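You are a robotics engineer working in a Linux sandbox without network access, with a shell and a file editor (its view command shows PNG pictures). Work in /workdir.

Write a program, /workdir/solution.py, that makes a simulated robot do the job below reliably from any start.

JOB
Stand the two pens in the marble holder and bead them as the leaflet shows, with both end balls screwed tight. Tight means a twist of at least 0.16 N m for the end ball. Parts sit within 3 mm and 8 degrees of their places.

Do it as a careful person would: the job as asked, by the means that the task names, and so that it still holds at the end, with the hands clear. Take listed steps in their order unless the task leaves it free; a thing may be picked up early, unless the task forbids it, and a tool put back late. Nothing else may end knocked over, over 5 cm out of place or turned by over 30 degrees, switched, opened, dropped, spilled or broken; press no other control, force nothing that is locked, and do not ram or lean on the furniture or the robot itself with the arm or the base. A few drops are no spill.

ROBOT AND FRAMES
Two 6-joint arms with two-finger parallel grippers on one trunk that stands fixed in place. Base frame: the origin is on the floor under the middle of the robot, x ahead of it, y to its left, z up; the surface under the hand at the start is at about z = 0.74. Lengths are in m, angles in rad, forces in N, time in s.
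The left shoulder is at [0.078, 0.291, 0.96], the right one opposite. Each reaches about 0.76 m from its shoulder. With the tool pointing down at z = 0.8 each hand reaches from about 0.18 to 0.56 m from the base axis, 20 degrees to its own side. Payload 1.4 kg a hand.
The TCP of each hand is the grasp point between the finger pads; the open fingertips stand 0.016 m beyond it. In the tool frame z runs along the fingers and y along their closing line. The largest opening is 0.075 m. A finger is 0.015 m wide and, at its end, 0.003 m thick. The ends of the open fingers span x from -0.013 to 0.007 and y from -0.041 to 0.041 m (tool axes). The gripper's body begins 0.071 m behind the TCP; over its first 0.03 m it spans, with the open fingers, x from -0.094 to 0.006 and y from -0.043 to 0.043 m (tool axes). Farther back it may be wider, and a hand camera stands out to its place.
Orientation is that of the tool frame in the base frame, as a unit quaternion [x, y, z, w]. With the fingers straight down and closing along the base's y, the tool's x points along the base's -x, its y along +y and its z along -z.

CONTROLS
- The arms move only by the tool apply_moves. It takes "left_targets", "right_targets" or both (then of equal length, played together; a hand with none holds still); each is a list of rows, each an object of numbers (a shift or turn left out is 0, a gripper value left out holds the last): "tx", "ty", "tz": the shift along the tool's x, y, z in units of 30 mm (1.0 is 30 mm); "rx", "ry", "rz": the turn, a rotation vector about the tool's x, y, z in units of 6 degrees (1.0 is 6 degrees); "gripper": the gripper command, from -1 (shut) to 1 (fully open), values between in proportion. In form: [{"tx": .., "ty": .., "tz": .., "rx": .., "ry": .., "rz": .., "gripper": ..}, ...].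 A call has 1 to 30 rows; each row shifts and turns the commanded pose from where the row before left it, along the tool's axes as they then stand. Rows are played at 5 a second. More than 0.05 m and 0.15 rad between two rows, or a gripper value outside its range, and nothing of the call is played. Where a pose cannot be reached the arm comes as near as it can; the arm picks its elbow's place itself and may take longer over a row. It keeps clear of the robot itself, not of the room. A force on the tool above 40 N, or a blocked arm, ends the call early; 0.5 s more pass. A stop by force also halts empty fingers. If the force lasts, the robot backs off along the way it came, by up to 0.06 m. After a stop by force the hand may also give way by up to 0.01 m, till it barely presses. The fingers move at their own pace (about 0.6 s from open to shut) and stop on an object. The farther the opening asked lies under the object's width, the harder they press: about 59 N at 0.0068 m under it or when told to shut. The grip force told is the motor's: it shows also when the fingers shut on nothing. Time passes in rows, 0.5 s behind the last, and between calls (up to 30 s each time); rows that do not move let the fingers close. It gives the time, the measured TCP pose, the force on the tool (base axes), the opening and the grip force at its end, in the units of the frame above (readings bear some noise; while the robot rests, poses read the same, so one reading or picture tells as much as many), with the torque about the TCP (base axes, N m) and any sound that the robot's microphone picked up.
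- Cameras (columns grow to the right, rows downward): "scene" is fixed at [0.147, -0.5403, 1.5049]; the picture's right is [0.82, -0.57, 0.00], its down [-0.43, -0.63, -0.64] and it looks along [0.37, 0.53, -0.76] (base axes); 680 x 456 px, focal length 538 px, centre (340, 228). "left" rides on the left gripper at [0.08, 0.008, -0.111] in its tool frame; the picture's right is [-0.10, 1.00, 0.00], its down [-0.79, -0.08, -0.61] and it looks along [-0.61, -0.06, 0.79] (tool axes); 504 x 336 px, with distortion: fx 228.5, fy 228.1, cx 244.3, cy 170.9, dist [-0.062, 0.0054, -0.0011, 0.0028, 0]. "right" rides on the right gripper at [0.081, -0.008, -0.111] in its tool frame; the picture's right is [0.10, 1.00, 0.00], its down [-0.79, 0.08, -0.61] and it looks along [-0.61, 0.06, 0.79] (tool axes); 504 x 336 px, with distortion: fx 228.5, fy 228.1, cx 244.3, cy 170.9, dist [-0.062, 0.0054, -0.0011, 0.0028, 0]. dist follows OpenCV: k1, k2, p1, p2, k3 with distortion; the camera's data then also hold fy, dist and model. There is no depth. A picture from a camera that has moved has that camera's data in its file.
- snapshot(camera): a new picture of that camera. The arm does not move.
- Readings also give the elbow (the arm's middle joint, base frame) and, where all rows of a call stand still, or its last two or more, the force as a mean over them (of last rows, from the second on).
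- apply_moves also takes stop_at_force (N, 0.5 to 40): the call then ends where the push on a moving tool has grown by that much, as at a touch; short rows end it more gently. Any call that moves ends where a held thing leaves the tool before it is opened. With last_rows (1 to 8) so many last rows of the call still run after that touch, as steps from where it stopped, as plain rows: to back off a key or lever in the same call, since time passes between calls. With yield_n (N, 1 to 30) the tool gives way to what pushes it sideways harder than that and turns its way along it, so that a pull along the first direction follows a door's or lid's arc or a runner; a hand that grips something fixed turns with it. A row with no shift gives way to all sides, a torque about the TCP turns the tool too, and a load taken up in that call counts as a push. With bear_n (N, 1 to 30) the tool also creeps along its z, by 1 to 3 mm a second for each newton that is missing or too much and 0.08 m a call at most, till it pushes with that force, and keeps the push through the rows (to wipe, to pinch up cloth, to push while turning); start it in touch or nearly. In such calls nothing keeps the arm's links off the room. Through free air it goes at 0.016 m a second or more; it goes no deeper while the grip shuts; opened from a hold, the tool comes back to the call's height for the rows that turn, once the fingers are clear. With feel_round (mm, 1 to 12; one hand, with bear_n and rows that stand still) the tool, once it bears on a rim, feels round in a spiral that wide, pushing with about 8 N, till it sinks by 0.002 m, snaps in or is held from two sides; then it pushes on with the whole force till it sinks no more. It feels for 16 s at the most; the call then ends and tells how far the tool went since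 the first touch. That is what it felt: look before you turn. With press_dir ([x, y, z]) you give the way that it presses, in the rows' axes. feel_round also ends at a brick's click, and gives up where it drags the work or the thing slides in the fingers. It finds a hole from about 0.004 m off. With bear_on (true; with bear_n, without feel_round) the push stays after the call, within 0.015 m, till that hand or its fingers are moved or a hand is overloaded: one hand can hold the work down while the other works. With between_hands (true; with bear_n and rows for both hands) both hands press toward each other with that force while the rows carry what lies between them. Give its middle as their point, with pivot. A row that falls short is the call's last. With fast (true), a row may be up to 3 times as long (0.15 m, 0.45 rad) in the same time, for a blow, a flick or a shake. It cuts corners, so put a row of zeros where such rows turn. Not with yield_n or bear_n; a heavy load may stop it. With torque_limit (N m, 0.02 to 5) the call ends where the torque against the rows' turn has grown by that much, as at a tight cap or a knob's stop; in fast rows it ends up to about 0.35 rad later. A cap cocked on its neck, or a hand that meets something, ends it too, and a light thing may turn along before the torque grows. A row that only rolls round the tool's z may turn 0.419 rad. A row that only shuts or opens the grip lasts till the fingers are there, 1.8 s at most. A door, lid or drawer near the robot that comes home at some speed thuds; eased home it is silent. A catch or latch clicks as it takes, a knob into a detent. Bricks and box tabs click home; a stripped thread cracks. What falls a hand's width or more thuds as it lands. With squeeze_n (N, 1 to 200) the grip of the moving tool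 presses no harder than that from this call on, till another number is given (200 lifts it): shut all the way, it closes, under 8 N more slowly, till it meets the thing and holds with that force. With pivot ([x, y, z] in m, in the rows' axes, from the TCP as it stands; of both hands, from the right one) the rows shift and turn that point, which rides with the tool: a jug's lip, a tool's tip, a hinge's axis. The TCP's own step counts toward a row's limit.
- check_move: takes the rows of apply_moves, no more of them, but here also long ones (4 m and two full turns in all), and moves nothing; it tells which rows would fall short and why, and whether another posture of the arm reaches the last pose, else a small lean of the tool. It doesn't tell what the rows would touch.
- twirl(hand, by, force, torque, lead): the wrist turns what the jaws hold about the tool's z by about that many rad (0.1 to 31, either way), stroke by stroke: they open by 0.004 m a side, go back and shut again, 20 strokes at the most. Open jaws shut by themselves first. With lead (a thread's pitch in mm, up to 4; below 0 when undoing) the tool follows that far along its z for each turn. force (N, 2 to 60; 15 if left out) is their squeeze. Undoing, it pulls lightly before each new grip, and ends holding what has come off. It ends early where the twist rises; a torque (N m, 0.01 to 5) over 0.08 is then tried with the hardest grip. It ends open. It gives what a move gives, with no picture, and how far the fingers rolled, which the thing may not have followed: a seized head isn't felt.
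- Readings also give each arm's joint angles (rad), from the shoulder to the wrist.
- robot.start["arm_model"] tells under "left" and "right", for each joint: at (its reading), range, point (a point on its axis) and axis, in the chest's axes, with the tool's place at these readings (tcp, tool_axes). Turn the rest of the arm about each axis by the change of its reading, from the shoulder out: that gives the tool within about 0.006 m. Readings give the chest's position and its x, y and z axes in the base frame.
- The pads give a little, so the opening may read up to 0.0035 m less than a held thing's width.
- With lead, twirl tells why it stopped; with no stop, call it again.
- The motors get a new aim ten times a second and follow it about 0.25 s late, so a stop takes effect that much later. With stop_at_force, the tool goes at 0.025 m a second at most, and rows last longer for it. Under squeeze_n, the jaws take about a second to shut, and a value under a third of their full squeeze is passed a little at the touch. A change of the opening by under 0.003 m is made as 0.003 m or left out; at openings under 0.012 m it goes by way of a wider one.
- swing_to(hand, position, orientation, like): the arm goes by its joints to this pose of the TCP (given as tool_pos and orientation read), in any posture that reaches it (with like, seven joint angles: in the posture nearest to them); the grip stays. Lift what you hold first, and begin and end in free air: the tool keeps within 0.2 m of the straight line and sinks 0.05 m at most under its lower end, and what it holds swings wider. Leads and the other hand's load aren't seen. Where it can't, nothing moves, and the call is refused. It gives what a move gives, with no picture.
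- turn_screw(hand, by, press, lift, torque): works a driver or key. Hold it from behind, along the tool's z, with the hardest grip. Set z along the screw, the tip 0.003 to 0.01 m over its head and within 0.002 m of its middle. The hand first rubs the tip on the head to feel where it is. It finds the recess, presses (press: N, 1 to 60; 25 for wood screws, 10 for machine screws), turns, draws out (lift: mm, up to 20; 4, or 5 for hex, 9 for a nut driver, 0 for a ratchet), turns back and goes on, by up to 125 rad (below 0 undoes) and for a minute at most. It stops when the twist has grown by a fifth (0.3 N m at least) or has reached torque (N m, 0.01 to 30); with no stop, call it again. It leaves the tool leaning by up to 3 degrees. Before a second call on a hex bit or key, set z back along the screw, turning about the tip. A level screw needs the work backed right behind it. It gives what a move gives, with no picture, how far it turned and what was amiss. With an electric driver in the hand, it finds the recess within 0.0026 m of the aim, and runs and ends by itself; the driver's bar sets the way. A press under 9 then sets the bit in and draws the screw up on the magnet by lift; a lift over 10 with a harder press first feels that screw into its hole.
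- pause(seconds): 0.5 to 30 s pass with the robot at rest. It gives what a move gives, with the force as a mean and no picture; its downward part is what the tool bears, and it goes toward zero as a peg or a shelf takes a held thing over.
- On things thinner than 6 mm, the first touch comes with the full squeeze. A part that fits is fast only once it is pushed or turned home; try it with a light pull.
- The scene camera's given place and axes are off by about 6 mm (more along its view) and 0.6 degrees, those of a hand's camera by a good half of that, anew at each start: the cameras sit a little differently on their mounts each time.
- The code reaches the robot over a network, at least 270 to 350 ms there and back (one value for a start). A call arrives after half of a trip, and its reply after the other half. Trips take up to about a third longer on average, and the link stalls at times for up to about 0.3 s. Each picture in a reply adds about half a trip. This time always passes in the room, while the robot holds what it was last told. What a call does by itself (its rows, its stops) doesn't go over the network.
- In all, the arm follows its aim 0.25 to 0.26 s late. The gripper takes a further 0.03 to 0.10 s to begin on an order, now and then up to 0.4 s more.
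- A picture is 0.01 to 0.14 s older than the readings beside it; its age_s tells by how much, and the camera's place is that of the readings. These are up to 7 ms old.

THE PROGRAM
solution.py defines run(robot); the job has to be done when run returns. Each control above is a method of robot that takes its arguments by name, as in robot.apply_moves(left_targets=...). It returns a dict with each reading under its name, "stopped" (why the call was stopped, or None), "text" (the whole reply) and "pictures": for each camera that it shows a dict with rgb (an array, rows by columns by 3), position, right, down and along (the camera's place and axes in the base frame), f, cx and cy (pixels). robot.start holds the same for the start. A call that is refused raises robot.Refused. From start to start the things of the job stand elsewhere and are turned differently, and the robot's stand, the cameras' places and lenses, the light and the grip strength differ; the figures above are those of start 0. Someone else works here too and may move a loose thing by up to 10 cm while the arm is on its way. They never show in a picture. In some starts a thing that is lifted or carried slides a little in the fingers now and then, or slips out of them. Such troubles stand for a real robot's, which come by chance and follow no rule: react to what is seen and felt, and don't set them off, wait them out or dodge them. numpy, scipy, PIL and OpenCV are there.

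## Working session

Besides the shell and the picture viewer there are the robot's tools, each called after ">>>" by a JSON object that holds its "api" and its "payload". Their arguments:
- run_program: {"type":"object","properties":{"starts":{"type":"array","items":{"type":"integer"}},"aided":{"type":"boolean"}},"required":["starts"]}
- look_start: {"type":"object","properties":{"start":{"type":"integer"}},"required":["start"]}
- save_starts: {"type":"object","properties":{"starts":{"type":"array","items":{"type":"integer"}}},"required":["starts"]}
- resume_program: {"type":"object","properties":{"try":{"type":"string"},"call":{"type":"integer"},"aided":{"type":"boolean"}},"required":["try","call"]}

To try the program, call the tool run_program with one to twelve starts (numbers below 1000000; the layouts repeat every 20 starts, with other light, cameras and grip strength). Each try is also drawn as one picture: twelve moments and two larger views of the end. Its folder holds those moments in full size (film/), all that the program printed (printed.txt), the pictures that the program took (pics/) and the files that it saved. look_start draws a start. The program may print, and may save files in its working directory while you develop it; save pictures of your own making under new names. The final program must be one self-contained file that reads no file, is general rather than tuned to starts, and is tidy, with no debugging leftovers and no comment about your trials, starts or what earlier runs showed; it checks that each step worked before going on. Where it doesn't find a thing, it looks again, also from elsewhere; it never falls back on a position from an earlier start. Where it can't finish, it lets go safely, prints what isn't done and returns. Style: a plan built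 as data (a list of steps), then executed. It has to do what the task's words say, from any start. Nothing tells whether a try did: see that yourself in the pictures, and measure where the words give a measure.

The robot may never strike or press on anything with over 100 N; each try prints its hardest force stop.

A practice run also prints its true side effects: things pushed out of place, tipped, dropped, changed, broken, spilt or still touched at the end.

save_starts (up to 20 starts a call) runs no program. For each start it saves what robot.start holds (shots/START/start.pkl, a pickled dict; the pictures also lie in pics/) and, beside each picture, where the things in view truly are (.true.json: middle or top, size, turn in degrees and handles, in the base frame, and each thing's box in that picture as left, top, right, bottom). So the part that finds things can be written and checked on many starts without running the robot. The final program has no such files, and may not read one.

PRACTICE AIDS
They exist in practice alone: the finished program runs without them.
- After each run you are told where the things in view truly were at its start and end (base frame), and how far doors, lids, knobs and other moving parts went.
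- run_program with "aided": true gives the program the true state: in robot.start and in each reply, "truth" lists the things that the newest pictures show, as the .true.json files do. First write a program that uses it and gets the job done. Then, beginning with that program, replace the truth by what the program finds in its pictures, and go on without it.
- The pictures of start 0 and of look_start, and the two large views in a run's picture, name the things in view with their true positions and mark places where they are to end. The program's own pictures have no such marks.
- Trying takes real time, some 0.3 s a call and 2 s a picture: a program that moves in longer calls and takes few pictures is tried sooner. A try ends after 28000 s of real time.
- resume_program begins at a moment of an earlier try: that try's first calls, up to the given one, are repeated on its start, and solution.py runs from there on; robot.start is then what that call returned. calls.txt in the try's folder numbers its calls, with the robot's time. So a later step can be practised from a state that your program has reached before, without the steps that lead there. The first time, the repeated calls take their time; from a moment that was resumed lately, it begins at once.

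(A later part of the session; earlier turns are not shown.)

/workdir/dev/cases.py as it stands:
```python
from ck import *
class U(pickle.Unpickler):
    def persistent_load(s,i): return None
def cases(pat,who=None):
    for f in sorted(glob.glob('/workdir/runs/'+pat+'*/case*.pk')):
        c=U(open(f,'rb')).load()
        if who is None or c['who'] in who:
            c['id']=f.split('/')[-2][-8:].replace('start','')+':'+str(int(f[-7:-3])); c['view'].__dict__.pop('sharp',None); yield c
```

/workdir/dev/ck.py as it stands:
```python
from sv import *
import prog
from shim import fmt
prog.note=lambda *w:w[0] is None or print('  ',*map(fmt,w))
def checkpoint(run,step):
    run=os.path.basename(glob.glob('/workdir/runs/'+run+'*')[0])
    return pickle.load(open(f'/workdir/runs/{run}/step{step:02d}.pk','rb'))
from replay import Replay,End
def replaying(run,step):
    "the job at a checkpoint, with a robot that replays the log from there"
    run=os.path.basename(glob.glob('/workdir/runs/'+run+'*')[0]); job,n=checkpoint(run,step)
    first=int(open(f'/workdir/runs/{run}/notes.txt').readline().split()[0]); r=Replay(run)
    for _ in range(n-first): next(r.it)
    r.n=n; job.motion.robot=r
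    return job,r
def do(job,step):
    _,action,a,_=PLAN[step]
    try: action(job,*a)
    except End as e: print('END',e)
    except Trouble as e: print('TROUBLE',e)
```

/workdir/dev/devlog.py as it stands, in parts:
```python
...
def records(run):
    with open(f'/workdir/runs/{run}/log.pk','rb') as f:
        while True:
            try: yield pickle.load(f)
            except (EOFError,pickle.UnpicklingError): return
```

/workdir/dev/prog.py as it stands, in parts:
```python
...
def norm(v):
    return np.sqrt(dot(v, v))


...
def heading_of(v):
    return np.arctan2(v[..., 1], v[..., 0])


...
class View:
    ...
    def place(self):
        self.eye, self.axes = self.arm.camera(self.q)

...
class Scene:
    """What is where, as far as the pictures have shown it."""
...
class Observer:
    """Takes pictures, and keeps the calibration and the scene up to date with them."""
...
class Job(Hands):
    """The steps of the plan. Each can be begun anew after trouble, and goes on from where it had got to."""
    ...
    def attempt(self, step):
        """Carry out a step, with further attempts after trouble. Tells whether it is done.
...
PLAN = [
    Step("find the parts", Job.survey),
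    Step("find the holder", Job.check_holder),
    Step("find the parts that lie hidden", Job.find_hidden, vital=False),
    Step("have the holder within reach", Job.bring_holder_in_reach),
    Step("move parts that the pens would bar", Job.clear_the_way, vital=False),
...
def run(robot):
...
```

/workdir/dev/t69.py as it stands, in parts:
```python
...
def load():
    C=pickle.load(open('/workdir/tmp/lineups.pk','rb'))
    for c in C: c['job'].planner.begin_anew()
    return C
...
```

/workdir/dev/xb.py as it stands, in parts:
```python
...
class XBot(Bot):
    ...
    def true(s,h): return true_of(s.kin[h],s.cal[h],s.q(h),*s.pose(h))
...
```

```bash
cd /workdir; sed -n 330,661p src/p4_scene.py
```

```text
        if not self.leaflet:
            return np.inf
        local = (points - self.leaflet.middle) @ self.leaflet.axes
        return np.maximum(-local[..., 0], np.abs(local[..., 1]) - LEAFLET_HALF[1])

    def find_pen(self, name, views, area=WORK_AREA, known=None):
        """Look for a pen that lies on the rest or on the table. Its axis may be known from before."""
        template = [(1, 0, 0, 0.032, 0.004), (-0.5, 0, 0.012, 0.032, 0.003), (-0.5, 0, -0.012, 0.032, 0.003)]
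        found = []
        for height in (ON_REST, ON_TABLE):
            points = area_grid(height, area)
            evidence = likeness(tone_map(views, points, self.screens()), *PEN_TONES[name])
            if height == ON_TABLE:
                for box in self.kit:
                    evidence[box.distance(points) < 0] = 0
            place, yaw, score = matches(evidence, points, template, degrees_from(0, 175, 5))[0]
            if score > 0.15:
                pens = [Pen(name, place + 0.033 * level(way), level(way)) for way in (yaw, yaw + np.pi)]
                fits = [self.fit_pen(pen, views, 0.005) for pen in pens]
                ratings = [fit + self.rod_fit(pen, views) + 0.05 * (known is not None and known @ pen.axis > 0.9)
                           for fit, pen in zip(fits, pens)]
                pen = pens[np.argmax(ratings)]
                found.append((self.fit_pen(pen, views, 0.005) * self.barrel_tint(pen, views), pen))
                note(name, height, score, np.array(fits), np.array(ratings), self.barrel_tint(pen, views), pen.middle)
        rating, pen = max(found, key=lambda option: option[0], default=(0, None))
        if rating > 0.19:
            self.pens[name] = pen
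        return rating > 0.19

    def fit_pen(self, pen, views, step):
        """Fit a lying pen's place and heading to the pictures, and tell how well they fit."""
        start, yaw, stations = pen.middle, heading_of(pen.axis), pen.stations()
        axes = turn(yaw * UP)

        def pose_of(changes):
            return start + (changes * [1, 1, 0]) @ axes.T, level(yaw + changes[..., 2])

        change, fit = fit_outline(views, lambda changes, eye: pen_outline(stations, *pose_of(changes), eye),
                                  np.zeros(3), [step, 0.0015, 0.025], self.screens(), 3, True)
        pen.middle, pen.axis = pose_of(change)
        return fit

    def rod_fit(self, pen, views):
        """How clearly the pictures show a lying pen's rod as a thin grey line. This tells its ends apart."""
        rod, total, count = pen.at(np.linspace(COLLAR + 0.018, ROD_END - 0.003, 30)[:, None]), 0, 10
        for view in views:
            toward = view.eye - pen.middle
            side = unit(np.cross(pen.axis, toward)) * (ROD_RADIUS + 2 * PIXEL * norm(toward))
            left, middle, right = (pick_pixels(view.sharp, view.project(rod + k * side)) for k in (-1, 0, 1))
            ridge = np.maximum(np.minimum((middle - left) @ STEEL, (middle - right) @ STEEL) - 0.01, 0)
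            seen = view.shows(rod, self.screens())
            total, count = total + (seen * ridge / (ridge + 0.04)).sum(), count + seen.sum()
        return total / count

    def barrel_tint(self, pen, views):
        """The share of a lying pen's barrel that has the pen's tint."""
        line = pen.at(np.linspace(CONE_END + 0.003, COLLAR - 0.003, 20)[:, None])
        seen = np.array([view.shows(line, self.screens()) for view in views])
        return (seen & [has_tint(view, line, PEN_TONES[pen.name][0]) for view in views]).sum() / (seen.sum() + 1)

    def find_beads(self, views, names, area=WORK_AREA):
        """Look for beads of these kinds, apart from those already known. Gives the new ones."""
        taken = [box for thing in self.beads + list(self.pens.values()) for box in thing.boxes()]
        taken += [Box(box.middle, box.half + UP, box.axes, 0.015 if box.half[2] == KIT_HEIGHT else -0.007)
                  for box in self.kit] + self.decoys
        blobs = [blob for height in (TABLE + 0.0085, BOARD_TOP + 0.01)
                 for blob in zip(*shared_blobs(views, area_grid(height, area), self.screens()))]
        if any(pen.beads for pen in self.pens.values()):
            on_holder = area_grid(HOLDER_TOP + 0.0085, self.holder.middle[:2] + np.array([[-0.08], [0.08]]))
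            blobs += [(place, tone + [0, 0, MARBLE_LIGHTNESS], strength)
                      for place, tone, strength in zip(*shared_blobs(views, on_holder, self.screens()))
                      if self.floor_at(place) == HOLDER_TOP]
        blobs = [blob for blob in blobs if min((box.distance(blob[0]) for box in taken), default=1) > 0.004]
        blobs.sort(key=lambda blob: -blob[2])
        blobs = [blob for i, blob in enumerate(blobs) if self.on_table(blob[0], -0.01)
                 and all(norm((blob[0] - other[0])[:2]) > 0.017 for other in blobs[:i])]
        places, tones, strengths = (np.reshape([blob[k] for blob in blobs], shape)
                                    for k, shape in enumerate([(-1, 3), (-1, 3), -1]))
        usual = np.array([0.33 * norm(np.array(KINDS[name].tone)) for name in names])[:, None]
        cost = np.array([tone_miss(tones, KINDS[name])**2 for name in names]).reshape(len(names), -1)
        cost = cost + 3 * np.maximum(np.log(usual / strengths), 0)**2
        note("beads", [(name, np.sort(row)[:3].round(1).tolist()) for name, row in zip(names, cost)])
        found = [self.add_bead(names[row], places[column])
                 for row, column in zip(*linear_sum_assignment(np.c_[cost, np.full((len(names),) * 2, 16)]))
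                 if column < len(blobs)]
        for bead in found:
            for view in views:
                self.sight(view, bead, 0.006)
        return found

    def add_bead(self, name, place):
        self.beads.append(Bead(name, self.new_mark(np.r_[place[:2], self.floor_at(place) + KINDS[name].foot])))
        return self.beads[-1]

    def new_mark(self, place):
        self.calibration.marks.append(Mark(place, place, (0.004, 0.004, 0.0008)))
        return self.calibration.marks[-1]

    def fit_axis(self, bead, views):
        """Fit a lying bead's axis to close pictures. Gives middle, axis and the lead of 'upright'."""
        kind, floor = bead.kind, self.floor_at(bead.middle)
        screens = self.screens() + self.boards

        def pose_of(poses):
            axes = np.sin(poses[..., 2:3]) * level(poses[..., 3]) + np.cos(poses[..., 2:3]) * UP
            return np.concatenate([poses[..., :2], floor + kind.rest_height(axes)[..., None]], -1), axes

        def score(poses):
            middles, axes = pose_of(poses)
            total = 0
            for view in views:
                toward = unit(view.eye - bead.middle)
                points, normals = solid_outline(kind.profile, axes, toward, 24)
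                seen = view.shows(bead.middle + solid_outline(kind.profile, UP, toward, 24)[0], screens)
                total += edge_score(view, middles[:, None] + points, normals, 1.2, seen)
                if kind.mirrored and seen.mean() > 0.6:
                    total += 0.25 * hole_score(view, middles, axes, kind)
            return total / len(views)

        shifts = np.stack(grid(*[np.arange(-0.003, 0.0035, 0.001)] * 2), -1) + bead.middle[:2]
        fits = []
        for low, high in ((0, 0), (0.55, 1.57) if kind.mirrored else (1.55, 1.9)):
            tilts, ways = grid(np.arange(low, high + 0.01, 0.25), degrees_from(0, 350, 12) * bool(high))
            starts = np.unique(np.c_[tilts, ways], axis=0)
            starts = np.c_[np.repeat(shifts, len(starts), 0), np.tile(starts, (len(shifts), 1))]
            scores = np.concatenate([score(part) for part in np.array_split(starts, len(starts) // 500 + 1)])
            fits.append(climb(lambda poses: score(poses) - (poses[:, 2] < low) - (poses[:, 2] > high),
                              starts[np.argmax(scores)], [0.0005, 0.0005, 0.12, 0.1], 3, 1))
        lead = fits[0][1] - fits[1][1]
        return *pose_of(fits[int(lead < 0)][0]), lead

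    def outline_in_sight(self, view, bead):
        """A lying bead's outline and which of its points a picture shows, or None if it shows too few."""
        toward, distance = unit(view.eye - bead.middle), norm(view.eye - bead.middle)
        if toward[2] < 0.1 or distance > 0.55 or not view.shows(bead.middle):
            return None
        outline = solid_outline(bead.kind.profile, bead.axis, toward)
        screens = self.screens() + [other.boxes()[0] for other in self.beads
                                    if OVERLAP < norm(other.middle - bead.middle) < 0.06
                                    and norm(view.eye - other.middle) < distance]
        screens += self.boards * (self.floor_at(bead.middle) == TABLE)
        seen = view.shows(bead.middle + 1.15 * outline[0], screens)
        return (outline, seen) if seen.mean() > 0.7 else None

    def sight(self, view, bead, search):
        """Measure a lying bead in a picture for the calibration. Tells if it was made out."""
        outline, seen = self.outline_in_sight(view, bead) or (None, None)
        if not outline:
            return False
        found, fit = measure(view, bead.middle, outline, search, seen / seen.mean())
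        if fit < 0.25 or tint_share(view, found + 0.6 * outline[0][seen], bead.kind) < 0.5:
            return False
        bead.mark.sightings.append((view, view.ray_to(found), 0.4))
        return True


def sideways(view, point):
    """The level direction across the line of sight."""
    return unit(np.cross(UP, point - view.eye))


def fit_lean(view, pen, along, screens, reach, lean=0.04):
    """How far across the line of sight a point of a nearly upright pen truly lies, and the fit."""
    stations, side, count = pen.stations(), sideways(view, pen.middle), int(reach / 0.0006)
    points, normals = pen_outline(stations, pen.middle, pen.axis, view.eye)
    levers = np.tile([np.ones_like(stations[0]), stations[0] - along], 2)
    change, fit = fit_outline([view], lambda changes, _: (points + (changes @ levers)[..., None] * side, normals),
                              np.zeros(2), [0.0006, lean / count], screens, count, True)
    return change[0], fit


def fit_held_pen(view, name, spot, axis, hinge):
    """The axis of a pen that may have turned between the pads about the gripped spot, and the fit."""
    stations, side = Pen(name, spot, axis).stations(), np.cross(hinge, axis)
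    barrel = np.linspace(CONE_END, COLLAR - 0.008, 20)[:, None]

    def score(changes):
        axes = turn(changes[:, :1] * hinge) @ axis
        middles = spot + changes[:, 1:] * side - PEN_GRIP * axes
        points, normals = pen_outline(stations, middles, axes, view.eye)
        tones = pick_pixels(view.sharp, view.project(middles[:, None] + barrel * axes[:, None]))
        return (edge_score(view, points, normals, 1.5, view.shows(points), True)
                + 0.3 * likeness(tones[..., :2], *np.array(PEN_TONES[name])[:, :2]).mean(-1))

    options = np.stack(grid(degrees_from(-60, 60, 0.6), np.arange(-0.004, 0.0045, 0.001)), -1)
    start = options[np.argmax(np.concatenate([score(part) for part in np.array_split(options, 8)]))]
    change, fit = climb(score, start, [0.005, 0.0005], 1)
    return turn(change[0] * hinge) @ axis, fit


def fingers_hide(arm, eye, points):
    """Whether one of an arm's fingers is between the eye and points that lie between its pads."""
    tcp, axes = arm.pose()
    eye, points = (eye - tcp) @ axes, (points - tcp) @ axes
    hidden = np.zeros(len(points), bool)
    for plane in np.sign(eye[1]) * (arm.width / 2 + np.array([0.0, 0.004])) if abs(eye[1]) > 0.02 else ():
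        x, _, z = (points + ((plane - points[:, 1]) / (eye[1] - points[:, 1]))[:, None] * (eye - points)).T
        hidden |= (z < 0.0165) & (x < 0.007) & (x > -0.008 - 0.65 * (0.016 - z))
    return hidden


def fit_bead(view, name, middle, axis, search, hand=None):
    """Where across the line of sight a bead near this place lies, or None. A hand may be holding it."""
    points, normals = solid_outline(KINDS[name].profile, axis, unit(view.eye - middle))
    seen = ~fingers_hide(hand, view.eye, middle + points) if hand else view.shows(middle + points)
    if seen.mean() < 0.3:
        return None
    found, fit = measure(view, middle, (points, normals), search, seen / seen.mean())
    inner = found + 0.7 * points[seen]
    share = tint_share(view, inner[~fingers_hide(hand, view.eye, inner)] if hand else inner, KINDS[name])
    note("bead", name, view.arm.name, seen.mean(), fit, share, (found - middle) * 1e3)
    return found if fit > 0.25 and share > 0.4 else None


def finger_outline(view, hand):
    """Points and normals of the outline of a hand's fingertips, as the other hand's camera sees them."""
    tcp, axes = hand.pose()
    fingers = [tcp + ((FINGER_END + [0, hand.width / 2, 0]) * [1, side, 1]) @ axes.T for side in (1, -1)]
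    outline = []
    for finger, other in (fingers, fingers[::-1]):
        hull = cv2.convexHull(view.project(finger), returnPoints=False).ravel()
        cover = cv2.convexHull(view.project(other))
        for start, end in finger[[pair for pair in zip(hull, np.roll(hull, -1)) if FINGER_END[pair, 2].max() > 0],]:
            normal = unit(np.cross(end - start, start - view.eye))
            normal *= np.sign(dot(normal, start - finger.mean(0)))
            points = start + np.arange(0.0008, norm(end - start) - 0.0005, 0.0015)[:, None] * unit(end - start)
            outline += [(point, normal) for point in points
                        if cv2.pointPolygonTest(cover, view.project(point + 0.0015 * normal).tolist(), False) < 0]
    return np.swapaxes(outline, 0, 1)


def fit_hand(view, hand, kind, middle, axis):
    """How far across the line of sight the other hand's dark fingers, with a bead between them, truly lie."""
    toward, pixel = unit(view.eye - middle), PIXEL * norm(view.eye - middle)
    edges, outward = finger_outline(view, hand)
    free = (norm(np.cross(edges - middle, toward)) > kind.width / 2 + 0.001) | (dot(edges - middle, toward) > 0)
    points, normals = solid_outline(kind.profile, axis, toward)
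    seen, inner = ~fingers_hide(hand, view.eye, middle + points), middle + np.vstack([0.75 * points, 0.45 * points])
    inner, across = inner[~fingers_hide(hand, view.eye, inner)], frame_along(toward)[:, :2].T

    def score(changes):
        shifts = (changes @ across)[:, None]
        dark, light = (pick_pixels(view.sharp, view.project((edges + way * pixel * outward)[free] + shifts))[..., 2]
                       for way in (-1.5, 1.5))
        return (((light - dark) / (np.abs(light - dark) + 0.2)).mean(-1)
                + edge_score(view, middle + points + shifts, normals, 1.5, seen)
                + 0.003 * has_tint(view, inner + shifts, kind.tone).sum(-1) - 1000 * dot(changes, changes))

    change, fit = climb(score, [0, 0], [pixel, pixel], 2, int(0.009 / pixel))
    return change @ across, fit


def fit_gripped_bead(view, hand, kind, middle, axis):
    """Where a bead lies between the other hand's fingers, in a view that has been fitted to these."""
    tcp, axes = hand.pose()
    pixel, sight = PIXEL * norm(view.eye - middle), unit(((middle - tcp) @ axes - hand.mount()[0]) * [1, 0, 1])
    ways = np.array([sight, np.cross(sight, [0, 1, 0])]) @ axes.T
    edges, outward = finger_outline(view, hand)
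    finger = np.median(pick_pixels(view.sharp, view.project(edges - 2.5 * pixel * outward)), 0)
    outline, normals = solid_outline(kind.profile, axis, unit(view.eye - middle))

    def score(changes):
        points = middle + (changes @ ways)[:, None] + outline
        seen = ~fingers_hide(hand, view.eye, points.reshape(-1, 3)).reshape(len(changes), -1)
        inner, outer = (pick_pixels(view.sharp, view.project(points + way * pixel * normals)) for way in (-1.1, 1.1))
        step = norm(inner - outer)
        no_finger = np.clip(((inner - finger)[..., 2] + norm((inner - finger)[..., :2])) / 0.3 - 0.5, 0, 1)
        return (seen * (no_finger * step / (step + 0.2) - 0.3)).mean(-1) - changes**2 @ [1500, 10000]

    return middle + climb(score, [0, 0], [0.0007, 0.0005], 2, 8)[0] @ ways


def hole_score(view, middles, axes, kind):
    """How much darker than all round it the mouth of a bead's hole is, for many poses."""
    facing = dot(axes, unit(view.eye - middles))
    outward = axes * np.sign(facing)[..., None]
    first = unit(np.cross(outward, [0.3, 0.5, 0.01]))
    ring = circle(8)[:, :2] @ np.stack([first, np.cross(outward, first)], -2)
    mouths = (middles + (kind.foot - 0.0004) * outward)[..., None, :]
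    around, inside = (pick_pixels(view.sharp, view.project(points))[..., 2] for points in (
        mouths + 0.0042 * ring - 0.0008 * outward[..., None, :], mouths + 0.0008 * ring))
    contrast = np.sort(around, -1)[..., 1:4].mean(-1) - inside.mean(-1)
    return np.maximum(contrast / (np.abs(contrast) + 0.1), -0.3) * np.clip(np.abs(facing) / 0.25 - 0.5, 0, 1)


def has_tint(view, points, tone):
    """Which of these points have the tint of a tone, in whatever light or shade they lie."""
    tones, shades = pick_pixels(view.sharp, view.project(points)), view.shades(tone)
    tint = np.stack([np.interp(tones[..., 2], shades[:, 2], shades[:, k]) for k in (0, 1)], -1)
    tints = np.array([tint, (tint + tone[:2]) / 2])
    along = np.clip(dot(tones[..., :2], tints) / dot(tints, tints), 0.6, 1.5)[..., None] * tints
    return (norm(tones[..., :2] - along) < 0.1 + 0.15 * norm(along)).any(0)


def tint_share(view, points, kind):
    return has_tint(view, points, kind.tone).sum() / max(len(points), 1)


def pen_tints(view, pen, screens, reach=0.006):
    """For a standing pen's barrel and each of its beads: the share of it that has the right tint.

    The pen is shifted to where that fits best. Parts that are hidden get NaN.
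    """
    side, toward = sideways(view, pen.middle), unit(view.eye - pen.middle)
    up = unit(np.cross(toward, side)) * np.sign(np.cross(toward, side)[2])
    front = unit(toward * [1, 1, 0])
    parts = [(-0.008, 0.012, BARREL_RADIUS, PEN_TONES[pen.name][0])]
    parts += [(seat, 0.35 * KINDS[name].foot, KINDS[name].width / 2, KINDS[name].tone)
              for name, seat in zip(pen.beads, pen.seats())]
    across, along = (values[:, None] for values in grid(np.linspace(-0.5, 0.5, 5), np.linspace(-1, 1, 3)))
    shifts = np.stack(grid(np.arange(-reach, reach + 1e-4, 0.001), np.arange(-0.004, 0.0041, 0.001)), -1) @ [side, up]
    shares = np.full((len(parts), len(shifts)), np.nan)
    for share, (middle, half, radius, tone) in zip(shares, parts):
        points = pen.at(middle + half * along) + radius * (across * side + 0.9 * front)
        seen = view.shows(points, screens)
        if seen.mean() > 0.5:
            share[:] = has_tint(view, points[seen] + shifts[:, None], tone).mean(-1)
    return shares[:, np.argmax(np.nansum(shares, 0) - 10 * norm(shifts))]


def bead_lead(view, pen, screens):
    """How much more clearly a picture shows the outline of a standing pen's newest bead than the bare rod."""
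    seat, side = pen.seats()[-1], sideways(view, pen.middle)
    middle = pen.at(seat) + fit_lean(view, pen, seat, screens, 0.009)[0] * side
    along, normals = np.tile(np.linspace(-0.001, 0.003, 5), 2)[:, None], np.repeat([side, -side], 5, 0)
    rod = middle + along * UP + ROD_RADIUS * normals + np.linspace(-0.001, 0.001, 5)[:, None, None] * side
    outline = solid_outline(KINDS[pen.beads[-1]].profile, UP, unit(view.eye - middle))
    return measure(view, middle, outline, 0.002)[1] - edge_score(view, rod, normals, paired=True).max()


def note(*words):
    pass
```

```bash
cd /workdir/dev; cat zoom.py; cat pics.py; cat > t102.py <<'E'
from ck import *
rs=list(records('051_start201'))
last=None
for i in range(507,1240):
    n,k,r=rs[i]
    if isinstance(r,str): continue
    for t in r.get('truth',[]):
        if 'ball' in t['name'] and t['centre'][2]<.77:
            key=(tuple(np.round(t['centre'],3)),)
            if n=='snapshot': print(i,k['camera'],{a:b for a,b in t.items() if a not in('name',)})
E
python3 t102.py | awk '{k=$4 $5 $6; if(!(k in s)){s[k]=1; print}}' | cut -c1-220 | head -50
```

```text
"zoom.py cols half run:call,call ...: crops round the working hand's spot (or the pen's stack), turned upright"
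from cases import *
ims=[];lab=[]; half=int(sys.argv[2])
for a in sys.argv[3:]:
    run,calls=a.split(':'); d=glob.glob('/workdir/runs/'+run+'*')[0]
    for call in calls.split(','):
        c=U(open(f'{d}/case{int(call):04d}.pk','rb')).load(); job,v=c['job'],c['view']
        if job.held: p=job.held_pose()[0]-0.012*UP
        else: pen=job.scene.pens[c['step'][0]]; p=pen.at(pen.stack_top())
        x,y=v.project(p); S=330/(2*half)
        M=np.array([[-S,0,165+S*x],[0,-S,165+S*y]],float)
        ims.append(cv2.warpAffine(np.ascontiguousarray(v.rgb[...,::-1]),M,(330,330),flags=cv2.INTER_CUBIC)); lab.append(f"{run[-3:]} {call} {v.arm.name}")
mont(ims,int(sys.argv[1]),'/workdir/tmp/a.png',1,lab)
"pics.py out cols scale run:call[,call..] ...: montage of logged snapshots, turned upright"
import sys,cv2; from mont import mont; from devlog import records
import numpy as np,glob,os
ims=[];lab=[]
for a in sys.argv[4:]:
    run,calls=a.split(':'); run=os.path.basename(glob.glob('/workdir/runs/'+run+'*')[0]); calls=[int(c) for c in calls.split(',')]
    first=int(open(f'/workdir/runs/{run}/notes.txt').readline().split()[0])
    for i,(n,k,r) in enumerate(records(run)):
        if i+first in calls and n=='snapshot': ims.append(np.ascontiguousarray(r['pictures'][k['camera']]['rgb'][::-1,::-1,::-1])); lab.append(f"{run} {i+first} {k['camera']}")
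mont(ims,int(sys.argv[2]),'/workdir/tmp/'+sys.argv[1],float(sys.argv[3]),lab)
507 left {'centre': [0.265, 0.329, 0.749], 'size': [0.015, 0.015, 0.018], 'yaw': 145.0, 'tilt': 0, 'foot_top_z': [0.74, 0.758]}
507 left {'centre': [0.379, -0.059, 0.747], 'size': [0.015, 0.015, 0.018], 'yaw': 176.0, 'tilt': 93, 'foot_top_z': [0.736, 0.758]}
543 left {'centre': [0.406, 0.111, 0.747], 'size': [0.015, 0.015, 0.018], 'yaw': 156.0, 'tilt': 73, 'foot_top_z': [0.734, 0.76]}
578 right {'centre': [0.325, 0.016, 0.747], 'size': [0.015, 0.015, 0.018], 'yaw': 138.0, 'tilt': 74, 'foot_top_z': [0.734, 0.76]}
605 left {'centre': [0.349, 0.03, 0.747], 'size': [0.015, 0.015, 0.018], 'yaw': 139.0, 'tilt': 73, 'foot_top_z': [0.734, 0.76]}
869 left {'centre': [0.332, 0.018, 0.747], 'size': [0.015, 0.015, 0.018], 'yaw': 139.0, 'tilt': 73, 'foot_top_z': [0.734, 0.76]}
905 left {'centre': [0.346, 0.023, 0.748], 'size': [0.015, 0.015, 0.018], 'yaw': 50.0, 'tilt': 132, 'foot_top_z': [0.735, 0.761]}
943 left {'centre': [0.291, 0.02, 0.747], 'size': [0.015, 0.015, 0.018], 'yaw': 40.0, 'tilt': 73, 'foot_top_z': [0.734, 0.76]}
970 left {'centre': [0.305, 0.013, 0.748], 'size': [0.015, 0.015, 0.018], 'yaw': 93.0, 'tilt': 132, 'foot_top_z': [0.734, 0.762]}
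1009 right {'centre': [0.304, -0.224, 0.748], 'size': [0.015, 0.015, 0.018], 'yaw': -28.0, 'tilt': 132, 'foot_top_z': [0.734, 0.762]}
1037 right {'centre': [0.285, -0.021, 0.748], 'size': [0.015, 0.015, 0.018], 'yaw': -30.0, 'tilt': 132, 'foot_top_z': [0.735, 0.762]}
1066 right {'centre': [0.347, 0.016, 0.748], 'size': [0.015, 0.015, 0.018], 'yaw': -30.0, 'tilt': 132, 'foot_top_z': [0.734, 0.762]}
1096 left {'centre': [0.327, 0.017, 0.748], 'size': [0.015, 0.015, 0.018], 'yaw': -8.0, 'tilt': 132, 'foot_top_z': [0.734, 0.762]}
1129 left {'centre': [0.305, 0.034, 0.747], 'size': [0.015, 0.015, 0.018], 'yaw': 94.0, 'tilt': 73, 'foot_top_z': [0.735, 0.76]}
1158 left {'centre': [0.309, 0.02, 0.747], 'size': [0.015, 0.015, 0.018], 'yaw': 53.0, 'tilt': 74, 'foot_top_z': [0.736, 0.758]}
1186 left {'centre': [0.33, 0.003, 0.747], 'size': [0.015, 0.015, 0.018], 'yaw': 53.0, 'tilt': 73, 'foot_top_z': [0.736, 0.759]}
1224 left {'centre': [0.35, 0.0, 0.749], 'size': [0.015, 0.015, 0.018], 'yaw': -47.0, 'tilt': 0, 'foot_top_z': [0.74, 0.758]}
```

```bash
cd /workdir/dev; cat > t103.py <<'E'
import json,glob,os,re
for d in sorted(glob.glob('/workdir/shots/*'),key=lambda p:int(os.path.basename(p))):
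    s=int(os.path.basename(d))
    seen={}
    for f in glob.glob(d+'/pics/*.true.json'):
        T=json.load(open(f)); T=T if isinstance(T,list) else T.get('things',T.get('truth'))
        for t in T:
            if t.get('tilt',0)>10 and ('ball' in t['name'] or 'bead' in t['name']) and 'pen' not in t['name']: seen[tuple(t['centre'])]=(t['name'],t['centre'],t['tilt'],t['yaw'])
    if seen: print(s,list(seen.values()))
E
python3 t103.py | cut -c1-260 | head -40; cd ../runs; for d in 04[0-9]* 05*; do n=$(grep -c "examined end ball" $d/notes.txt 2>/dev/null); [ "$n" -gt 2 ] 2>/dev/null && echo -n "$d:$n "; done; echo; grep -n "fit_axis" ../dev/*.py | grep -v prog.py | head
```

```text
1 [('end ball', [0.379, -0.059, 0.747], 93, 176.0)]
5 [('round bead', [0.616, -0.143, 0.748], 75, 125.0), ('hexagon bead', [0.272, -0.136, 0.749], 50, 69.0)]
11 [('hexagon bead', [0.592, -0.113, 0.75], 40, -50.0)]
17 [('hexagon bead', [0.46, -0.402, 0.748], 180, -133.0)]
18 [('end ball', [0.471, 0.201, 0.747], 93, -1.0)]
19 [('round bead', [0.686, 0.125, 0.749], 74, -81.0)]
045_start118:8 046_start136:7 047_start141:6 047_start156:6 049_start176:6 051_start201:17 051_start205:3 051_start216:3 051_start218:7 
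../dev/prog045.py:1276:    def fit_axis(self, bead, views):
../dev/prog045.py:1981:            fit = scene.fit_axis(bead, views) if len(bead.mark.sightings) > 1 else None
../dev/t22.py:7:            t0=time.time(); r=[O.scene.fit_axis(b,vs[:n]) for n in(2,3)]; dt=time.time()-t0
../dev/t65.py:17:    print(S.fit_axis(b,vs)); b.middle[:],b.axis=S.fit_axis(b,vs)[:2]
```

```bash
cd /workdir/dev; cat t22.py; cat shim.py; cat replay.py; cat cases.py; cat ../src/p2a_view.py
```

```text
from t20 import *
D={}
for run in R31:
    O,out,T=collected(run)
    for b,vs,t,_ in out:
        if b:
            t0=time.time(); r=[O.scene.fit_axis(b,vs[:n]) for n in(2,3)]; dt=time.time()-t0
            if t['tilt'] in(0,180): D.setdefault(b.name,[]).append([x[2] for x in r]+[np.degrees(np.arccos(r[1][1][2]))])
            else: print(run[-2:],b.name,t['tilt'],t['yaw'],['lead %.3f tilt %d az %d'%(l,np.degrees(np.arccos(a[2])),np.degrees(heading_of(a))) for m,a,l in r],'%.1f'%dt)
            [v.__dict__.pop('sharp',0) for v in vs]
for k,v in D.items(): v=np.array(v); print(k,np.sort(v[:,0])[:6]*100,np.sort(v[:,1])[:6]*100,v[:,2].max())
"runs the built program with a log of all calls, its notes saved, and a checkpoint before each step"
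import sys; sys.path[:0]=['/workdir/dev']
import numpy as np, time, traceback, pickle, glob
import prog
from devlog import Logged
def fmt(w):
    if isinstance(w,(float,np.floating)): return '%.3g'%w
    if isinstance(w,np.ndarray): return '['+' '.join('%.4g'%round(float(x),3 if np.abs(w).max()<1.01 else 1) for x in w.ravel())+']'
    return str(w)
def run(robot,resume=None,last=99,hook=None,cases=True):
    r=Logged(robot); f=open('notes.txt','w'); t0=time.process_time()
    def note(*w): w[0] is None or f.write('%d %.0f '%(r.n,r.clock)+' '.join(map(fmt,w))+'\n'); f.flush()
    prog.note=note
    prog.print=lambda *a:(print(*[str(x)[:90] for x in a]),note('PRINT',*[str(x)[:110] for x in a]))
    attempt=prog.Job.attempt; plan=list(prog.PLAN); first=0
    if resume:
        first=resume[1]; job,r.n=pickle.load(open('/workdir/runs/%s/step%02d.pk'%resume,'rb')); job.motion.robot=r
        prog.Job.__new__=lambda cls,*a:job
        prog.Job.__init__=lambda *a:None
    prog.PLAN[:]=plan[first:last+1]; count=[first]
    def wrapped(s,step):
        s.tidy_up(); s.motion.robot=None; pickle.dump((s,r.n),open('step%02d.pk'%count[0],'wb')); s.motion.robot=r
        note('CHECKPOINT',count[0],'cpu %.0f'%(time.process_time()-t0)); count[0]+=1
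        if hook: hook(s,count[0]-1)
        return attempt(s,step)
    prog.Job.attempt=wrapped
    snap=prog.Job.snap
    def snapped(s,arm):
        v=snap(s,arm); who=sys._getframe(1)
        while who.f_code.co_name.startswith('<'): who=who.f_back
        if cases and who.f_code.co_name not in('survey','look'):
            class P(pickle.Pickler):
                def persistent_id(p,o): return 0 if (isinstance(o,prog.View) and o is not v) or o is r else None
            P(open('case%04d.pk'%r.n,'wb')).dump(dict(job=s,view=v,who=who.f_code.co_name,step=plan[count[0]-1].arguments,truth=r.truth))
        return v
    prog.Job.snap=snapped
    try: prog.run(r)
    except Exception: open('error.txt','w').write(traceback.format_exc()); print(traceback.format_exc()[-250:])
    note('END cpu %.0f'%(time.process_time()-t0))
"a robot that replays a log; raises End when the calls part from it"
from devlog import records
class End(BaseException): pass
class Replay:
    class Refused(Exception): pass
    def __init__(s,run,strict=True):
        s.it=records(run); s.start=next(s.it)[2]; s.n=0; s.truth=s.start.get('truth'); s.strict=strict; s.last=s.start
    def __getattr__(s,name):
        def f(**k):
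            try: n,kk,r=next(s.it)
            except StopIteration: raise End('log ended')
            s.n+=1
            if n!=name or sorted(k)!=sorted(kk) or (name=='snapshot' and k!=kk): raise End(f'call {s.n}: {name} {list(k)} against {n} {list(kk)}')
            if isinstance(r,str): raise s.Refused(r)
            if 'truth' in r: s.truth=r['truth']
            return r
        return f
from ck import *
class U(pickle.Unpickler):
    def persistent_load(s,i): return None
def cases(pat,who=None):
    for f in sorted(glob.glob('/workdir/runs/'+pat+'*/case*.pk')):
        c=U(open(f,'rb')).load()
        if who is None or c['who'] in who:
            c['id']=f.split('/')[-2][-8:].replace('start','')+':'+str(int(f[-7:-3])); c['view'].__dict__.pop('sharp',None); yield c


# ----------------------------------------------------------------------------------------------
# Pictures
# ----------------------------------------------------------------------------------------------

# In the tool frame, with y counted from the pad: a finger's corners, its outline in the hand's own
# picture, and the corners of its end.
FINGER_CORNERS = np.array([[0.006, 0.003, 0.016], [0.006, 0, 0.016], [-0.007, 0, 0.016],
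                           [0.006, 0.027, -0.052], [0.006, 0.027, -0.08], [0.006, 0, -0.08],
                           [-0.03, 0, -0.02], [-0.09, 0, -0.06]])
PALM_CORNERS = np.array([[0.006, y, z] for y in (-0.05, 0.05) for z in (-0.06, -0.11)])
FINGER_OUTLINE = np.array([[5.2, 23.6, -49.0], [5.2, 8.4, -11.3], [5.2, 3.8, 15.0], [5.2, 2.6, 16.6],
                           [-4.5, 0, 14.5], [-15.2, 0, 0.7], [-36.2, 0, -31.3]]) / 1000
FINGER_END = np.array([[6, 0, 14.3], [6, 2.3, 14.3], [-4, 0, 14.3], [-4, 3.8, 14.3],
                       [6, 0, -11], [6, 7, -11], [-22.5, 0, -11], [-22.5, 12, -11]]) / 1000

PIXEL = 1 / 228

# Log colours to redness, blueness and lightness. Lightness counts less, as shadows change it.
TO_TONE = np.array([[1, -1, 0], [0, -1, 1], [0.12, 0.16, 0.07]], np.float32)
BLACK_LEVEL, SHADE_PIVOT = np.float32(16), 850
SHADE_POWERS = np.geomspace(6, 0.6, 24)[:, None]**[0.94, 1.0, 1.06]


def climb(score, start, steps, rounds=5, first=2):
    """The best point of a vectorised score, and its value, searched on ever finer grids."""
    best, steps = np.array(start, float), np.array(steps, float)
    for reach in [first] + [2 if len(steps) < 4 else 1] * rounds:
        options = best + np.stack(grid(*[np.arange(-reach, reach + 1)] * len(steps)), -1) * steps
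        values = np.concatenate([score(part) for part in np.array_split(options, len(options) // 300 + 1)])
        best, steps = options[np.argmax(values)], steps * (0.4 if len(steps) < 4 else 0.65)
    return best, values.max()


def circle(count):
    return level(np.arange(count) * 2 * np.pi / count)


def pick_pixels(image, pixels):
    """The image's values at these pixel positions; zero outside it."""
    flat = np.zeros(((pixels.size // 2048 + 1) * 1024, 2), np.float32)
    flat[:pixels.size // 2] = pixels.reshape(-1, 2)
    values = cv2.remap(image, flat.reshape(-1, 1024, 2), None, cv2.INTER_LINEAR)
    values = values.reshape((-1,) + image.shape[2:])[:pixels.size // 2]
    return values.reshape(pixels.shape[:-1] + image.shape[2:])


class View:
    """A picture from a hand camera, with the readings at which it was taken."""

    def __init__(self, arm, other, picture):
        self.arm, self.q, self.width = arm, arm.q.copy(), arm.width
        middles, radii = other.balls(other.true_chain(other.q), other.width)
        load = np.arange(len(other.load)) + 2 * len(FINGER_BALLS) + len(PALM_BALLS)
        self.other_arm = np.delete(middles, load, 0), np.delete(radii, load)
        self.rgb = np.ascontiguousarray(picture["rgb"], np.uint8)
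        self.focal = np.array([picture["f"], picture["fy"]], np.float32)
        self.middle = np.array([picture["cx"], picture["cy"]], np.float32)
        self.distortion = [float(k) for k in picture["dist"]]
        self.place()

    def place(self):
        self.eye, self.axes = self.arm.camera(self.q)

    def pixels(self, local):
        """Pixel positions of points given in the camera's own frame."""
        x, y, z = np.moveaxis(local.astype(np.float32), -1, 0)
        behind = z < 0.3 * (np.abs(x) + np.abs(y))
        z = np.where(behind, np.float32(1), z)
        x, y = np.where(behind, np.float32(3), x / z), y / z
        k1, k2, p1, p2, k3 = self.distortion
        r2 = x * x + y * y
        scale = 1 + r2 * (k1 + r2 * (k2 + r2 * k3)) + 2 * (p1 * y + p2 * x)
        return np.stack([x * scale + p2 * r2, y * scale + p1 * r2], -1) * self.focal + self.middle

    def project(self, points):
        return self.pixels((points - self.eye) @ self.axes)

    def ray_to(self, points):
        return unit((points - self.eye) @ self.axes)

    @cached_property
    def open_area(self):
        """1 where the own hand leaves the picture free, else 0."""
        point, lens = self.arm.mount()
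        area = np.ones(self.rgb.shape[:2], np.uint8)
        finger = FINGER_CORNERS + [0, self.width / 2, 0]
        for corners in (finger, finger * [1, -1, 1], PALM_CORNERS):
            outline = self.pixels((corners - point) @ lens).round().astype(np.int32)
            cv2.fillConvexPoly(area, cv2.convexHull(outline), 0)
        return cv2.erode(area, np.ones((3, 3), np.uint8), borderValue=0)

    @cached_property
    def clear_area(self):
        """Like open_area, but also without the other arm."""
        area = self.open_area.copy()
        middles, radii = self.other_arm
        rims = middles[:, None] + 1.2 * radii[:, None, None] * (circle(8) @ self.axes.T)
        for rim in rims[(((rims - self.eye) @ self.axes)[..., 2] > 0.4 * norm(rims - self.eye)).all(-1)]:
            cv2.fillConvexPoly(area, cv2.convexHull(self.project(rim).round().astype(np.int32)), 0)
        return area

    def shows(self, points, screens=()):
        """Which points are in the picture and hidden neither by an arm nor by one of the boxes."""
        seen = np.array(pick_pixels(self.clear_area, self.project(points)) > 0)
        for box in screens:
            seen[seen.copy()] = ~box.hides(self.eye, points[seen])
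        return seen

    def tones(self, blur):
        """The picture in tones, counted from that of the table."""
        return cv2.GaussianBlur(self.tone_of(self.rgb), (0, 0), blur)

    def tone_of(self, colours):
        return np.log(colours + BLACK_LEVEL) @ TO_TONE.T - self.arm.table_tone

    def shades(self, tone):
        """The tones that a thing of this tone takes on, from deep shade to glaring light."""
        colour = np.maximum(np.exp(np.linalg.solve(TO_TONE, tone + self.arm.table_tone)) - BLACK_LEVEL, 1)
        return self.tone_of(SHADE_PIVOT * (colour / SHADE_PIVOT)**SHADE_POWERS)

    @cached_property
    def sharp(self):
        return self.tones(0.6)

    def forget(self):
        """Drop the picture itself; the readings stay for the calibration."""
        for name in ("rgb", "open_area", "clear_area", "sharp"):
            self.__dict__.pop(name, None)


def fit_mount(views):
    """How far the camera sits from its given place, told by the outline of the open fingers."""
    view = views[0]
    point, lens = view.arm.mount_read
    share = np.linspace(0.05, 0.95, 10)[:, None]
    edges, outward = [], []
    for side in (1, -1):
        corners = (FINGER_OUTLINE + [0, view.width / 2, 0]) * [1, side, 1] - point
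        for a, b in zip(corners, corners[1:]):
            along = unit(view.pixels(b @ lens) - view.pixels(a @ lens))
            edges += list(a + share * (b - a))
            outward += [side * along[::-1] * [-1, 1]] * len(share)
    backdrop = np.percentile([v.rgb.mean(-1) for v in views], 70, axis=0).astype(np.float32)
    shift = np.zeros(3)
    for blur, step, reach in ((3.0, 0.002, 7), (1.0, 0.0005, 3)):
        slope = np.dstack(np.gradient(cv2.GaussianBlur(backdrop, (0, 0), blur))[::-1])
        shift = climb(lambda shifts: dot(pick_pixels(slope, view.pixels((edges - shifts[:, None]) @ lens)),
                                         outward).mean(-1), shift, [step] * 3, 3, reach)[0]
    return shift


def edge_score(view, points, normals, gap=1.0, weights=1.0, paired=False):
    """How sharply the tone changes across an outline, given as points and normals in space.

    If its two halves are paired as the sides of something long, the weaker side counts for both.
    """
    rays = points - view.eye
    across = normals - rays * (dot(normals, rays) / dot(rays, rays))[..., None]
    across = unit(across) * (norm(rays) * PIXEL * gap)[..., None]
    inner, outer = (pick_pixels(view.sharp, view.project(points + way)) for way in (-across, across))
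    step = norm(inner - outer)
    if paired:
        step = 0.2 * step + 0.8 * np.minimum(step, np.roll(step, step.shape[-1] // 2, -1))
    return (weights * step / (step + 0.2)).mean(-1)


def solid_outline(profile, axis, toward, count=32):
    """The outline of a small convex solid of revolution seen from a direction, about its middle."""
    ways = circle(count) @ frame_along(toward).T
    along = (axis @ ways.T)[..., None]
    support = (along * profile[:, 0] + np.sqrt(np.maximum(1 - along**2, 0)) * profile[:, 1]).max(-1)
    reach = support[..., None, :] / np.maximum(ways @ ways.T, 1e-3)
    return reach.min(-1)[..., None] * ways, ways[reach.argmin(-1)]


def measure(view, middle, outline, search, weights=1.0):
    """Shift an outline across the line of sight to where it fits best. Gives that place and the fit."""
    points, normals = outline
    across = frame_along(unit(view.eye - middle))[:, :2].T
    step = 0.7 * PIXEL * norm(view.eye - middle)
    shift, fit = climb(lambda shifts: edge_score(
        view, middle + (shifts @ across)[:, None] + points, normals, weights=weights),
        [0, 0], [step, step], 2, int(search / step) + 1)
    return middle + shift @ across, fit
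```

```bash
cd /workdir/runs; for d in 0[3-5]*; do s=${d##*start}; l=$((s%20)); if [ $l = 1 -o $l = 18 ]; then echo "$d $(grep -c 'examined end ball' $d/notes.txt 2>/dev/null) $(ls $d | grep -c step)"; fi; done; for d in 045_start118 046_start136 047_start141 047_start156 049_start176 051_start205 051_start216; do echo $d; grep -E "examined end ball|picked end ball" $d/notes.txt | cut -c1-100; done
```

```text
030_start58  0
031_start61  0
031_start78  0
032_start18  0
045_start101 0 5
045_start118 8 15
047_start141 6 21
051_start201 17 21
051_start218 7 21
045_start118
50 116 examined end ball [0.584 -0.077 0.751] [0 0 1] 0.0328 2
67 149 examined end ball [0.584 -0.077 0.75] [0 0 1] 0.0346 3
769 1220 examined end ball [0.584 -0.075 0.75] [0 0 1] 0.0291 2
776 1240 examined end ball [0.584 -0.076 0.751] [0 0 1] 0.0414 2
786 1269 examined end ball [0.583 -0.076 0.751] [0 0 1] 0.0426 3
793 1284 examined end ball [0.584 -0.076 0.75] [0 0 1] 0.0448 2
803 1312 examined end ball [0.583 -0.076 0.751] [0 0 1] 0.0258 3
810 1327 examined end ball [0.585 -0.075 0.75] [0 0 1] 0.0412 2
046_start136
627 1002 examined end ball [0.439 0.333 0.751] [0 0 1] 0.047 2
639 1020 picked end ball left [0.7 0 9] 13.6
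887 1604 examined end ball [0.644 0.036 0.75] [0 0 1] 0.0331 3
900 1639 examined end ball [0.644 0.036 0.75] [0 0 1] 0.0319 4
923 1707 examined end ball [0.642 0.036 0.751] [0 0 1] 0.0571 2
930 1726 examined end ball [0.642 0.035 0.751] [0 0 1] 0.0476 2
937 1745 examined end ball [0.643 0.035 0.75] [0 0 1] 0.0488 2
944 1764 examined end ball [0.642 0.036 0.75] [0 0 1] 0.0663 2
047_start141
613 1019 examined end ball [0.373 -0.054 0.748] [-0.104 0.987 -0.127] -0.0891 4
625 1047 picked end ball right [1.2 -0 13.1] 13.3
641 1084 examined end ball [0.356 0.036 0.747] [0.746 0.665 0.021] -0.108 4
654 1118 picked end ball right [0.8 -0 13.4] 13.3
672 1162 examined end ball [0.376 0.074 0.747] [0.689 0.724 0.021] -0.0997 4
687 1194 picked end ball right [-0.2 0 12.5] 13.3
703 1229 examined end ball [0.303 -0.022 0.747] [0.619 0.785 0.021] -0.109 4
717 1253 picked end ball left [1.3 -0 12.7] 13.7
733 1292 examined end ball [0.341 0.002 0.751] [0 0 1] 0.0345 2
745 1316 picked end ball left [-0.3 0 9.4] 13.7
983 1828 examined end ball [0.253 0.331 0.75] [0 0 1] 0.0604 2
997 1854 picked end ball left [0 0 9.2] 13.7
047_start156
774 1267 examined end ball [0.644 0.035 0.75] [0 0 1] 0.0258 4
787 1302 examined end ball [0.645 0.035 0.75] [0 0 1] 0.0362 4
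798 1330 examined end ball [0.644 0.035 0.75] [0 0 1] 0.0229 3
811 1366 examined end ball [0.644 0.036 0.75] [0 0 1] 0.0262 4
822 1394 examined end ball [0.644 0.035 0.751] [0 0 1] 0.0219 3
835 1430 examined end ball [0.644 0.036 0.75] [0 0 1] 0.031 4
049_start176
64 153 examined end ball [0.644 0.039 0.75] [0 0 1] 0.0658 4
952 1453 examined end ball [0.643 0.038 0.75] [0 0 1] 0.0449 2
961 1479 examined end ball [0.643 0.038 0.75] [0 0 1] 0.0202 2
970 1506 examined end ball [0.643 0.039 0.751] [0 0 1] 0.0382 2
979 1532 examined end ball [0.643 0.038 0.75] [0 0 1] 0.0306 2
1002 1571 picked end ball left [2 -0 9.1] 13.4
1230 2064 examined end ball [0.436 0.333 0.751] [0 0 1] 0.0552 2
1241 2082 picked end ball left [1.9 -0 8.8] 13.6
051_start205
876 1479 examined end ball [0.291 -0.077 0.75] [0 0 1] 0.0247 2
888 1498 picked end ball right [-0.9 0 9.2] 13.5
1085 1956 examined end ball [0.663 0.265 0.751] [0 0 1] 0.0615 2
1097 1975 picked end ball left [1.3 -0 9.4] 13.2
1108 1998 examined end ball [0.341 -0 0.75] [0 0 1] 0.0216 2
1122 2025 picked end ball right [-0 -0 9.3] 13.5
051_start216
67 158 examined end ball [0.65 0.038 0.75] [0 0 1] 0.0335 2
592 990 examined end ball [0.649 0.039 0.75] [0 0 1] 0.0272 2
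609 1020 picked end ball left [1.5 0 9.5] 13.3
856 1535 examined end ball [0.443 0.335 0.751] [0 0 1] 0.0561 2
868 1554 picked end ball left [1 -0 8.8] 13.7
```

```bash
cd /workdir/dev; cat > t104.py <<'E'
from ck import *
import copy
prog.note=lambda *w:None
C=[]
def go(run,step):
    job,r=replaying(run,step)
    fa=Scene.fit_axis; ex=Observer.examine; mv=Job.move_bead; last={}
    def fit(s,bead,views):
        out=fa(s,bead,views); last['v']=(bead,list(views),out); return out
    def examine(s,bead):
        ok=ex(s,bead)
        if ok:
            b,vs,out=last['v']
            t=min((t for t in r.truth if 'ball' in t['name']),key=lambda t:norm(np.array(t['centre'])-b.middle))
            class P(pickle.Pickler):
                def persistent_id(p,o): return 0 if (isinstance(o,prog.View) and not any(o is v for v in vs)) or o is r else None
            for v in vs: v.__dict__.pop('sharp',None)
            P(open(f'/workdir/tmp/ball_{run[-3:]}_{r.n:04d}.pk','wb')).dump(dict(scene=s.scene,bead=b,views=vs,truth=t,planner=s.planner))
            print(r.n,'true',t['centre'],t['tilt'],'est tilt %.0f az %.0f'%(np.degrees(np.arccos(b.axis[2])),np.degrees(heading_of(b.axis))),flush=True)
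        return ok
    def move(s,bead,pick,put,place):
        ax=put.axes@pick.axes.T@bead.axis
        f=lambda a:(round(np.degrees(heading_of(a[:,1]))-90),round(np.degrees(np.arctan2(-a[2,0]*-1,-a[2,2]))))
        print('    plan',pick.arm.name,f(pick.axes),f(put.axes),place[:2],'tilt after %.0f'%np.degrees(np.arccos(ax[2])),'axis.y %.2f'%(bead.axis@pick.axes[:,1]),flush=True)
        return mv(s,bead,pick,put,place)
    Scene.fit_axis=fit; Observer.examine=examine; Job.move_bead=move
    try: job.attempt(PLAN[step])
    except End as e: print('END',e)
    Scene.fit_axis=fa; Observer.examine=ex; Job.move_bead=mv
for a in sys.argv[1:]: print(a); go(a.split(':')[0],int(a.split(':')[1]))
E
(python3 t104.py 051_start201:18 > /workdir/tmp/o1.txt 2>&1 &) ; python3 t104.py 051_start201:16 051_start218:18 047_start141:16 2>&1 | cut -c1-150; sleep 45; cut -c1-150 /workdir/tmp/o1.txt
```

```text
051_start201:16
519 true [0.379, -0.059, 0.747] 93 est tilt 89 az 90
    plan right (80, -35) (40, -35) [0.4  0.12] tilt after 89 axis.y 0.17
552 true [0.406, 0.111, 0.747] 73 est tilt 89 az 50
    plan right (20, -25) (20, -25) [0.32 0.02] tilt after 89 axis.y 0.50
585 true [0.325, 0.016, 0.747] 74 est tilt 89 az 26
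    plan left (-64, -15) (-140, -20) [0.3  0.02] tilt after 89 axis.y 1.00
Trouble: the left hand does not hold the end ball.
609 true [0.265, 0.329, 0.749] 0 est tilt 0 az 0
051_start218:18
833 true [0.471, 0.201, 0.747] 93 est tilt 102 az 88
    plan left (88, -20) (-50, -20) [ 0.4 -0.1] tilt after 102 axis.y -0.00
864 true [0.391, -0.092, 0.747] 73 est tilt 89 az -43
    plan right (-63, -15) (-20, -15) [ 0.38 -0.3 ] tilt after 89 axis.y 0.34
891 true [0.378, -0.297, 0.747] 73 est tilt 91 az 2
    plan right (-98, -15) (80, -15) [ 0.38 -0.3 ] tilt after 91 axis.y 0.98
Trouble: the right hand does not hold the end ball.
923 true [0.405, -0.295, 0.747] 73 est tilt 89 az -176
    plan right (4, -50) (-220, 35) [ 0.34 -0.1 ] tilt after 4 axis.y -0.00
948 true [0.339, -0.1, 0.749] 0 est tilt 0 az 0
047_start141:16
613 true [0.379, -0.059, 0.747] 93 est tilt 97 az 96
    plan right (86, -40) (40, -40) [0.36 0.04] tilt after 97 axis.y 0.17
641 true [0.362, 0.032, 0.747] 73 est tilt 89 az 42
    plan right (52, -20) (60, -20) [0.38 0.08] tilt after 89 axis.y -0.17
672 true [0.383, 0.07, 0.747] 73 est tilt 89 az 46
    plan right (56, -15) (60, -15) [ 0.3  -0.02] tilt after 89 axis.y -0.17
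703 true [0.308, -0.026, 0.747] 73 est tilt 89 az 52
    plan left (-38, -15) (-140, -20) [0.3  0.02] tilt after 89 axis.y 1.00
END call 707: apply_moves ['left_targets', 'stop_at_force'] against snapshot ['camera']
051_start201:18
850 true [0.349, 0.03, 0.747] 73 est tilt 92 az 32
    plan right (-238, -10) (-40, -20) [0.32 0.02] tilt after 92 axis.y -1.00
Trouble: the right hand does not hold the end ball.
886 true [0.332, 0.018, 0.747] 73 est tilt 89 az 30
    plan left (-60, -10) (40, -20) [0.3  0.02] tilt after 89 axis.y 1.00
Trouble: the left hand does not hold the end ball.
921 true [0.346, 0.023, 0.748] 132 est tilt 108 az -145
    plan left (-115, -10) (-20, -10) [0.3  0.02] tilt after 108 axis.y -0.48
950 true [0.291, 0.02, 0.747] 73 est tilt 89 az -22
    plan left (-112, -15) (40, -20) [0.3  0.02] tilt after 89 axis.y 1.00
Trouble: the left hand does not hold the end ball.
986 true [0.305, 0.013, 0.748] 132 est tilt 108 az 142
    plan right (52, -15) (-70, -20) [ 0.3  -0.22] tilt after 108 axis.y 0.95
1015 true [0.304, -0.224, 0.748] 132 est tilt 108 az 45
    plan right (-45, -15) (-40, -10) [ 0.28 -0.02] tilt after 108 axis.y 0.95
1044 true [0.285, -0.021, 0.748] 132 est tilt 108 az 48
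    plan right (-42, -15) (-40, -20) [0.34 0.02] tilt after 108 axis.y 0.95
1073 true [0.347, 0.016, 0.748] 132 est tilt 96 az 24
    plan right (-46, -15) (-20, -15) [0.32 0.02] tilt after 96 axis.y 0.93
Trouble: the end ball will not stand upright.
1106 true [0.327, 0.017, 0.748] 132 est tilt 108 az 40
    plan left (40, -20) (-50, -20) [0.3  0.02] tilt after 108 axis.y -0.00
1136 true [0.305, 0.034, 0.747] 73 est tilt 89 az -12
    plan left (28, -10) (-10, -10) [0.3  0.02] tilt after 89 axis.y -0.64
1165 true [0.309, 0.02, 0.747] 74 est tilt 89 az -41
    plan left (49, -15) (40, -10) [0.3  0.02] tilt after 89 axis.y -1.00
Trouble: the left hand does not hold the end ball.
1202 true [0.33, 0.003, 0.747] 73 est tilt 89 az 145
    plan left (-35, -50) (-150, 35) [0.34 0.  ] tilt after 4 axis.y 0.00
1226 true [0.35, 0.0, 0.749] 0 est tilt 0 az 0
```

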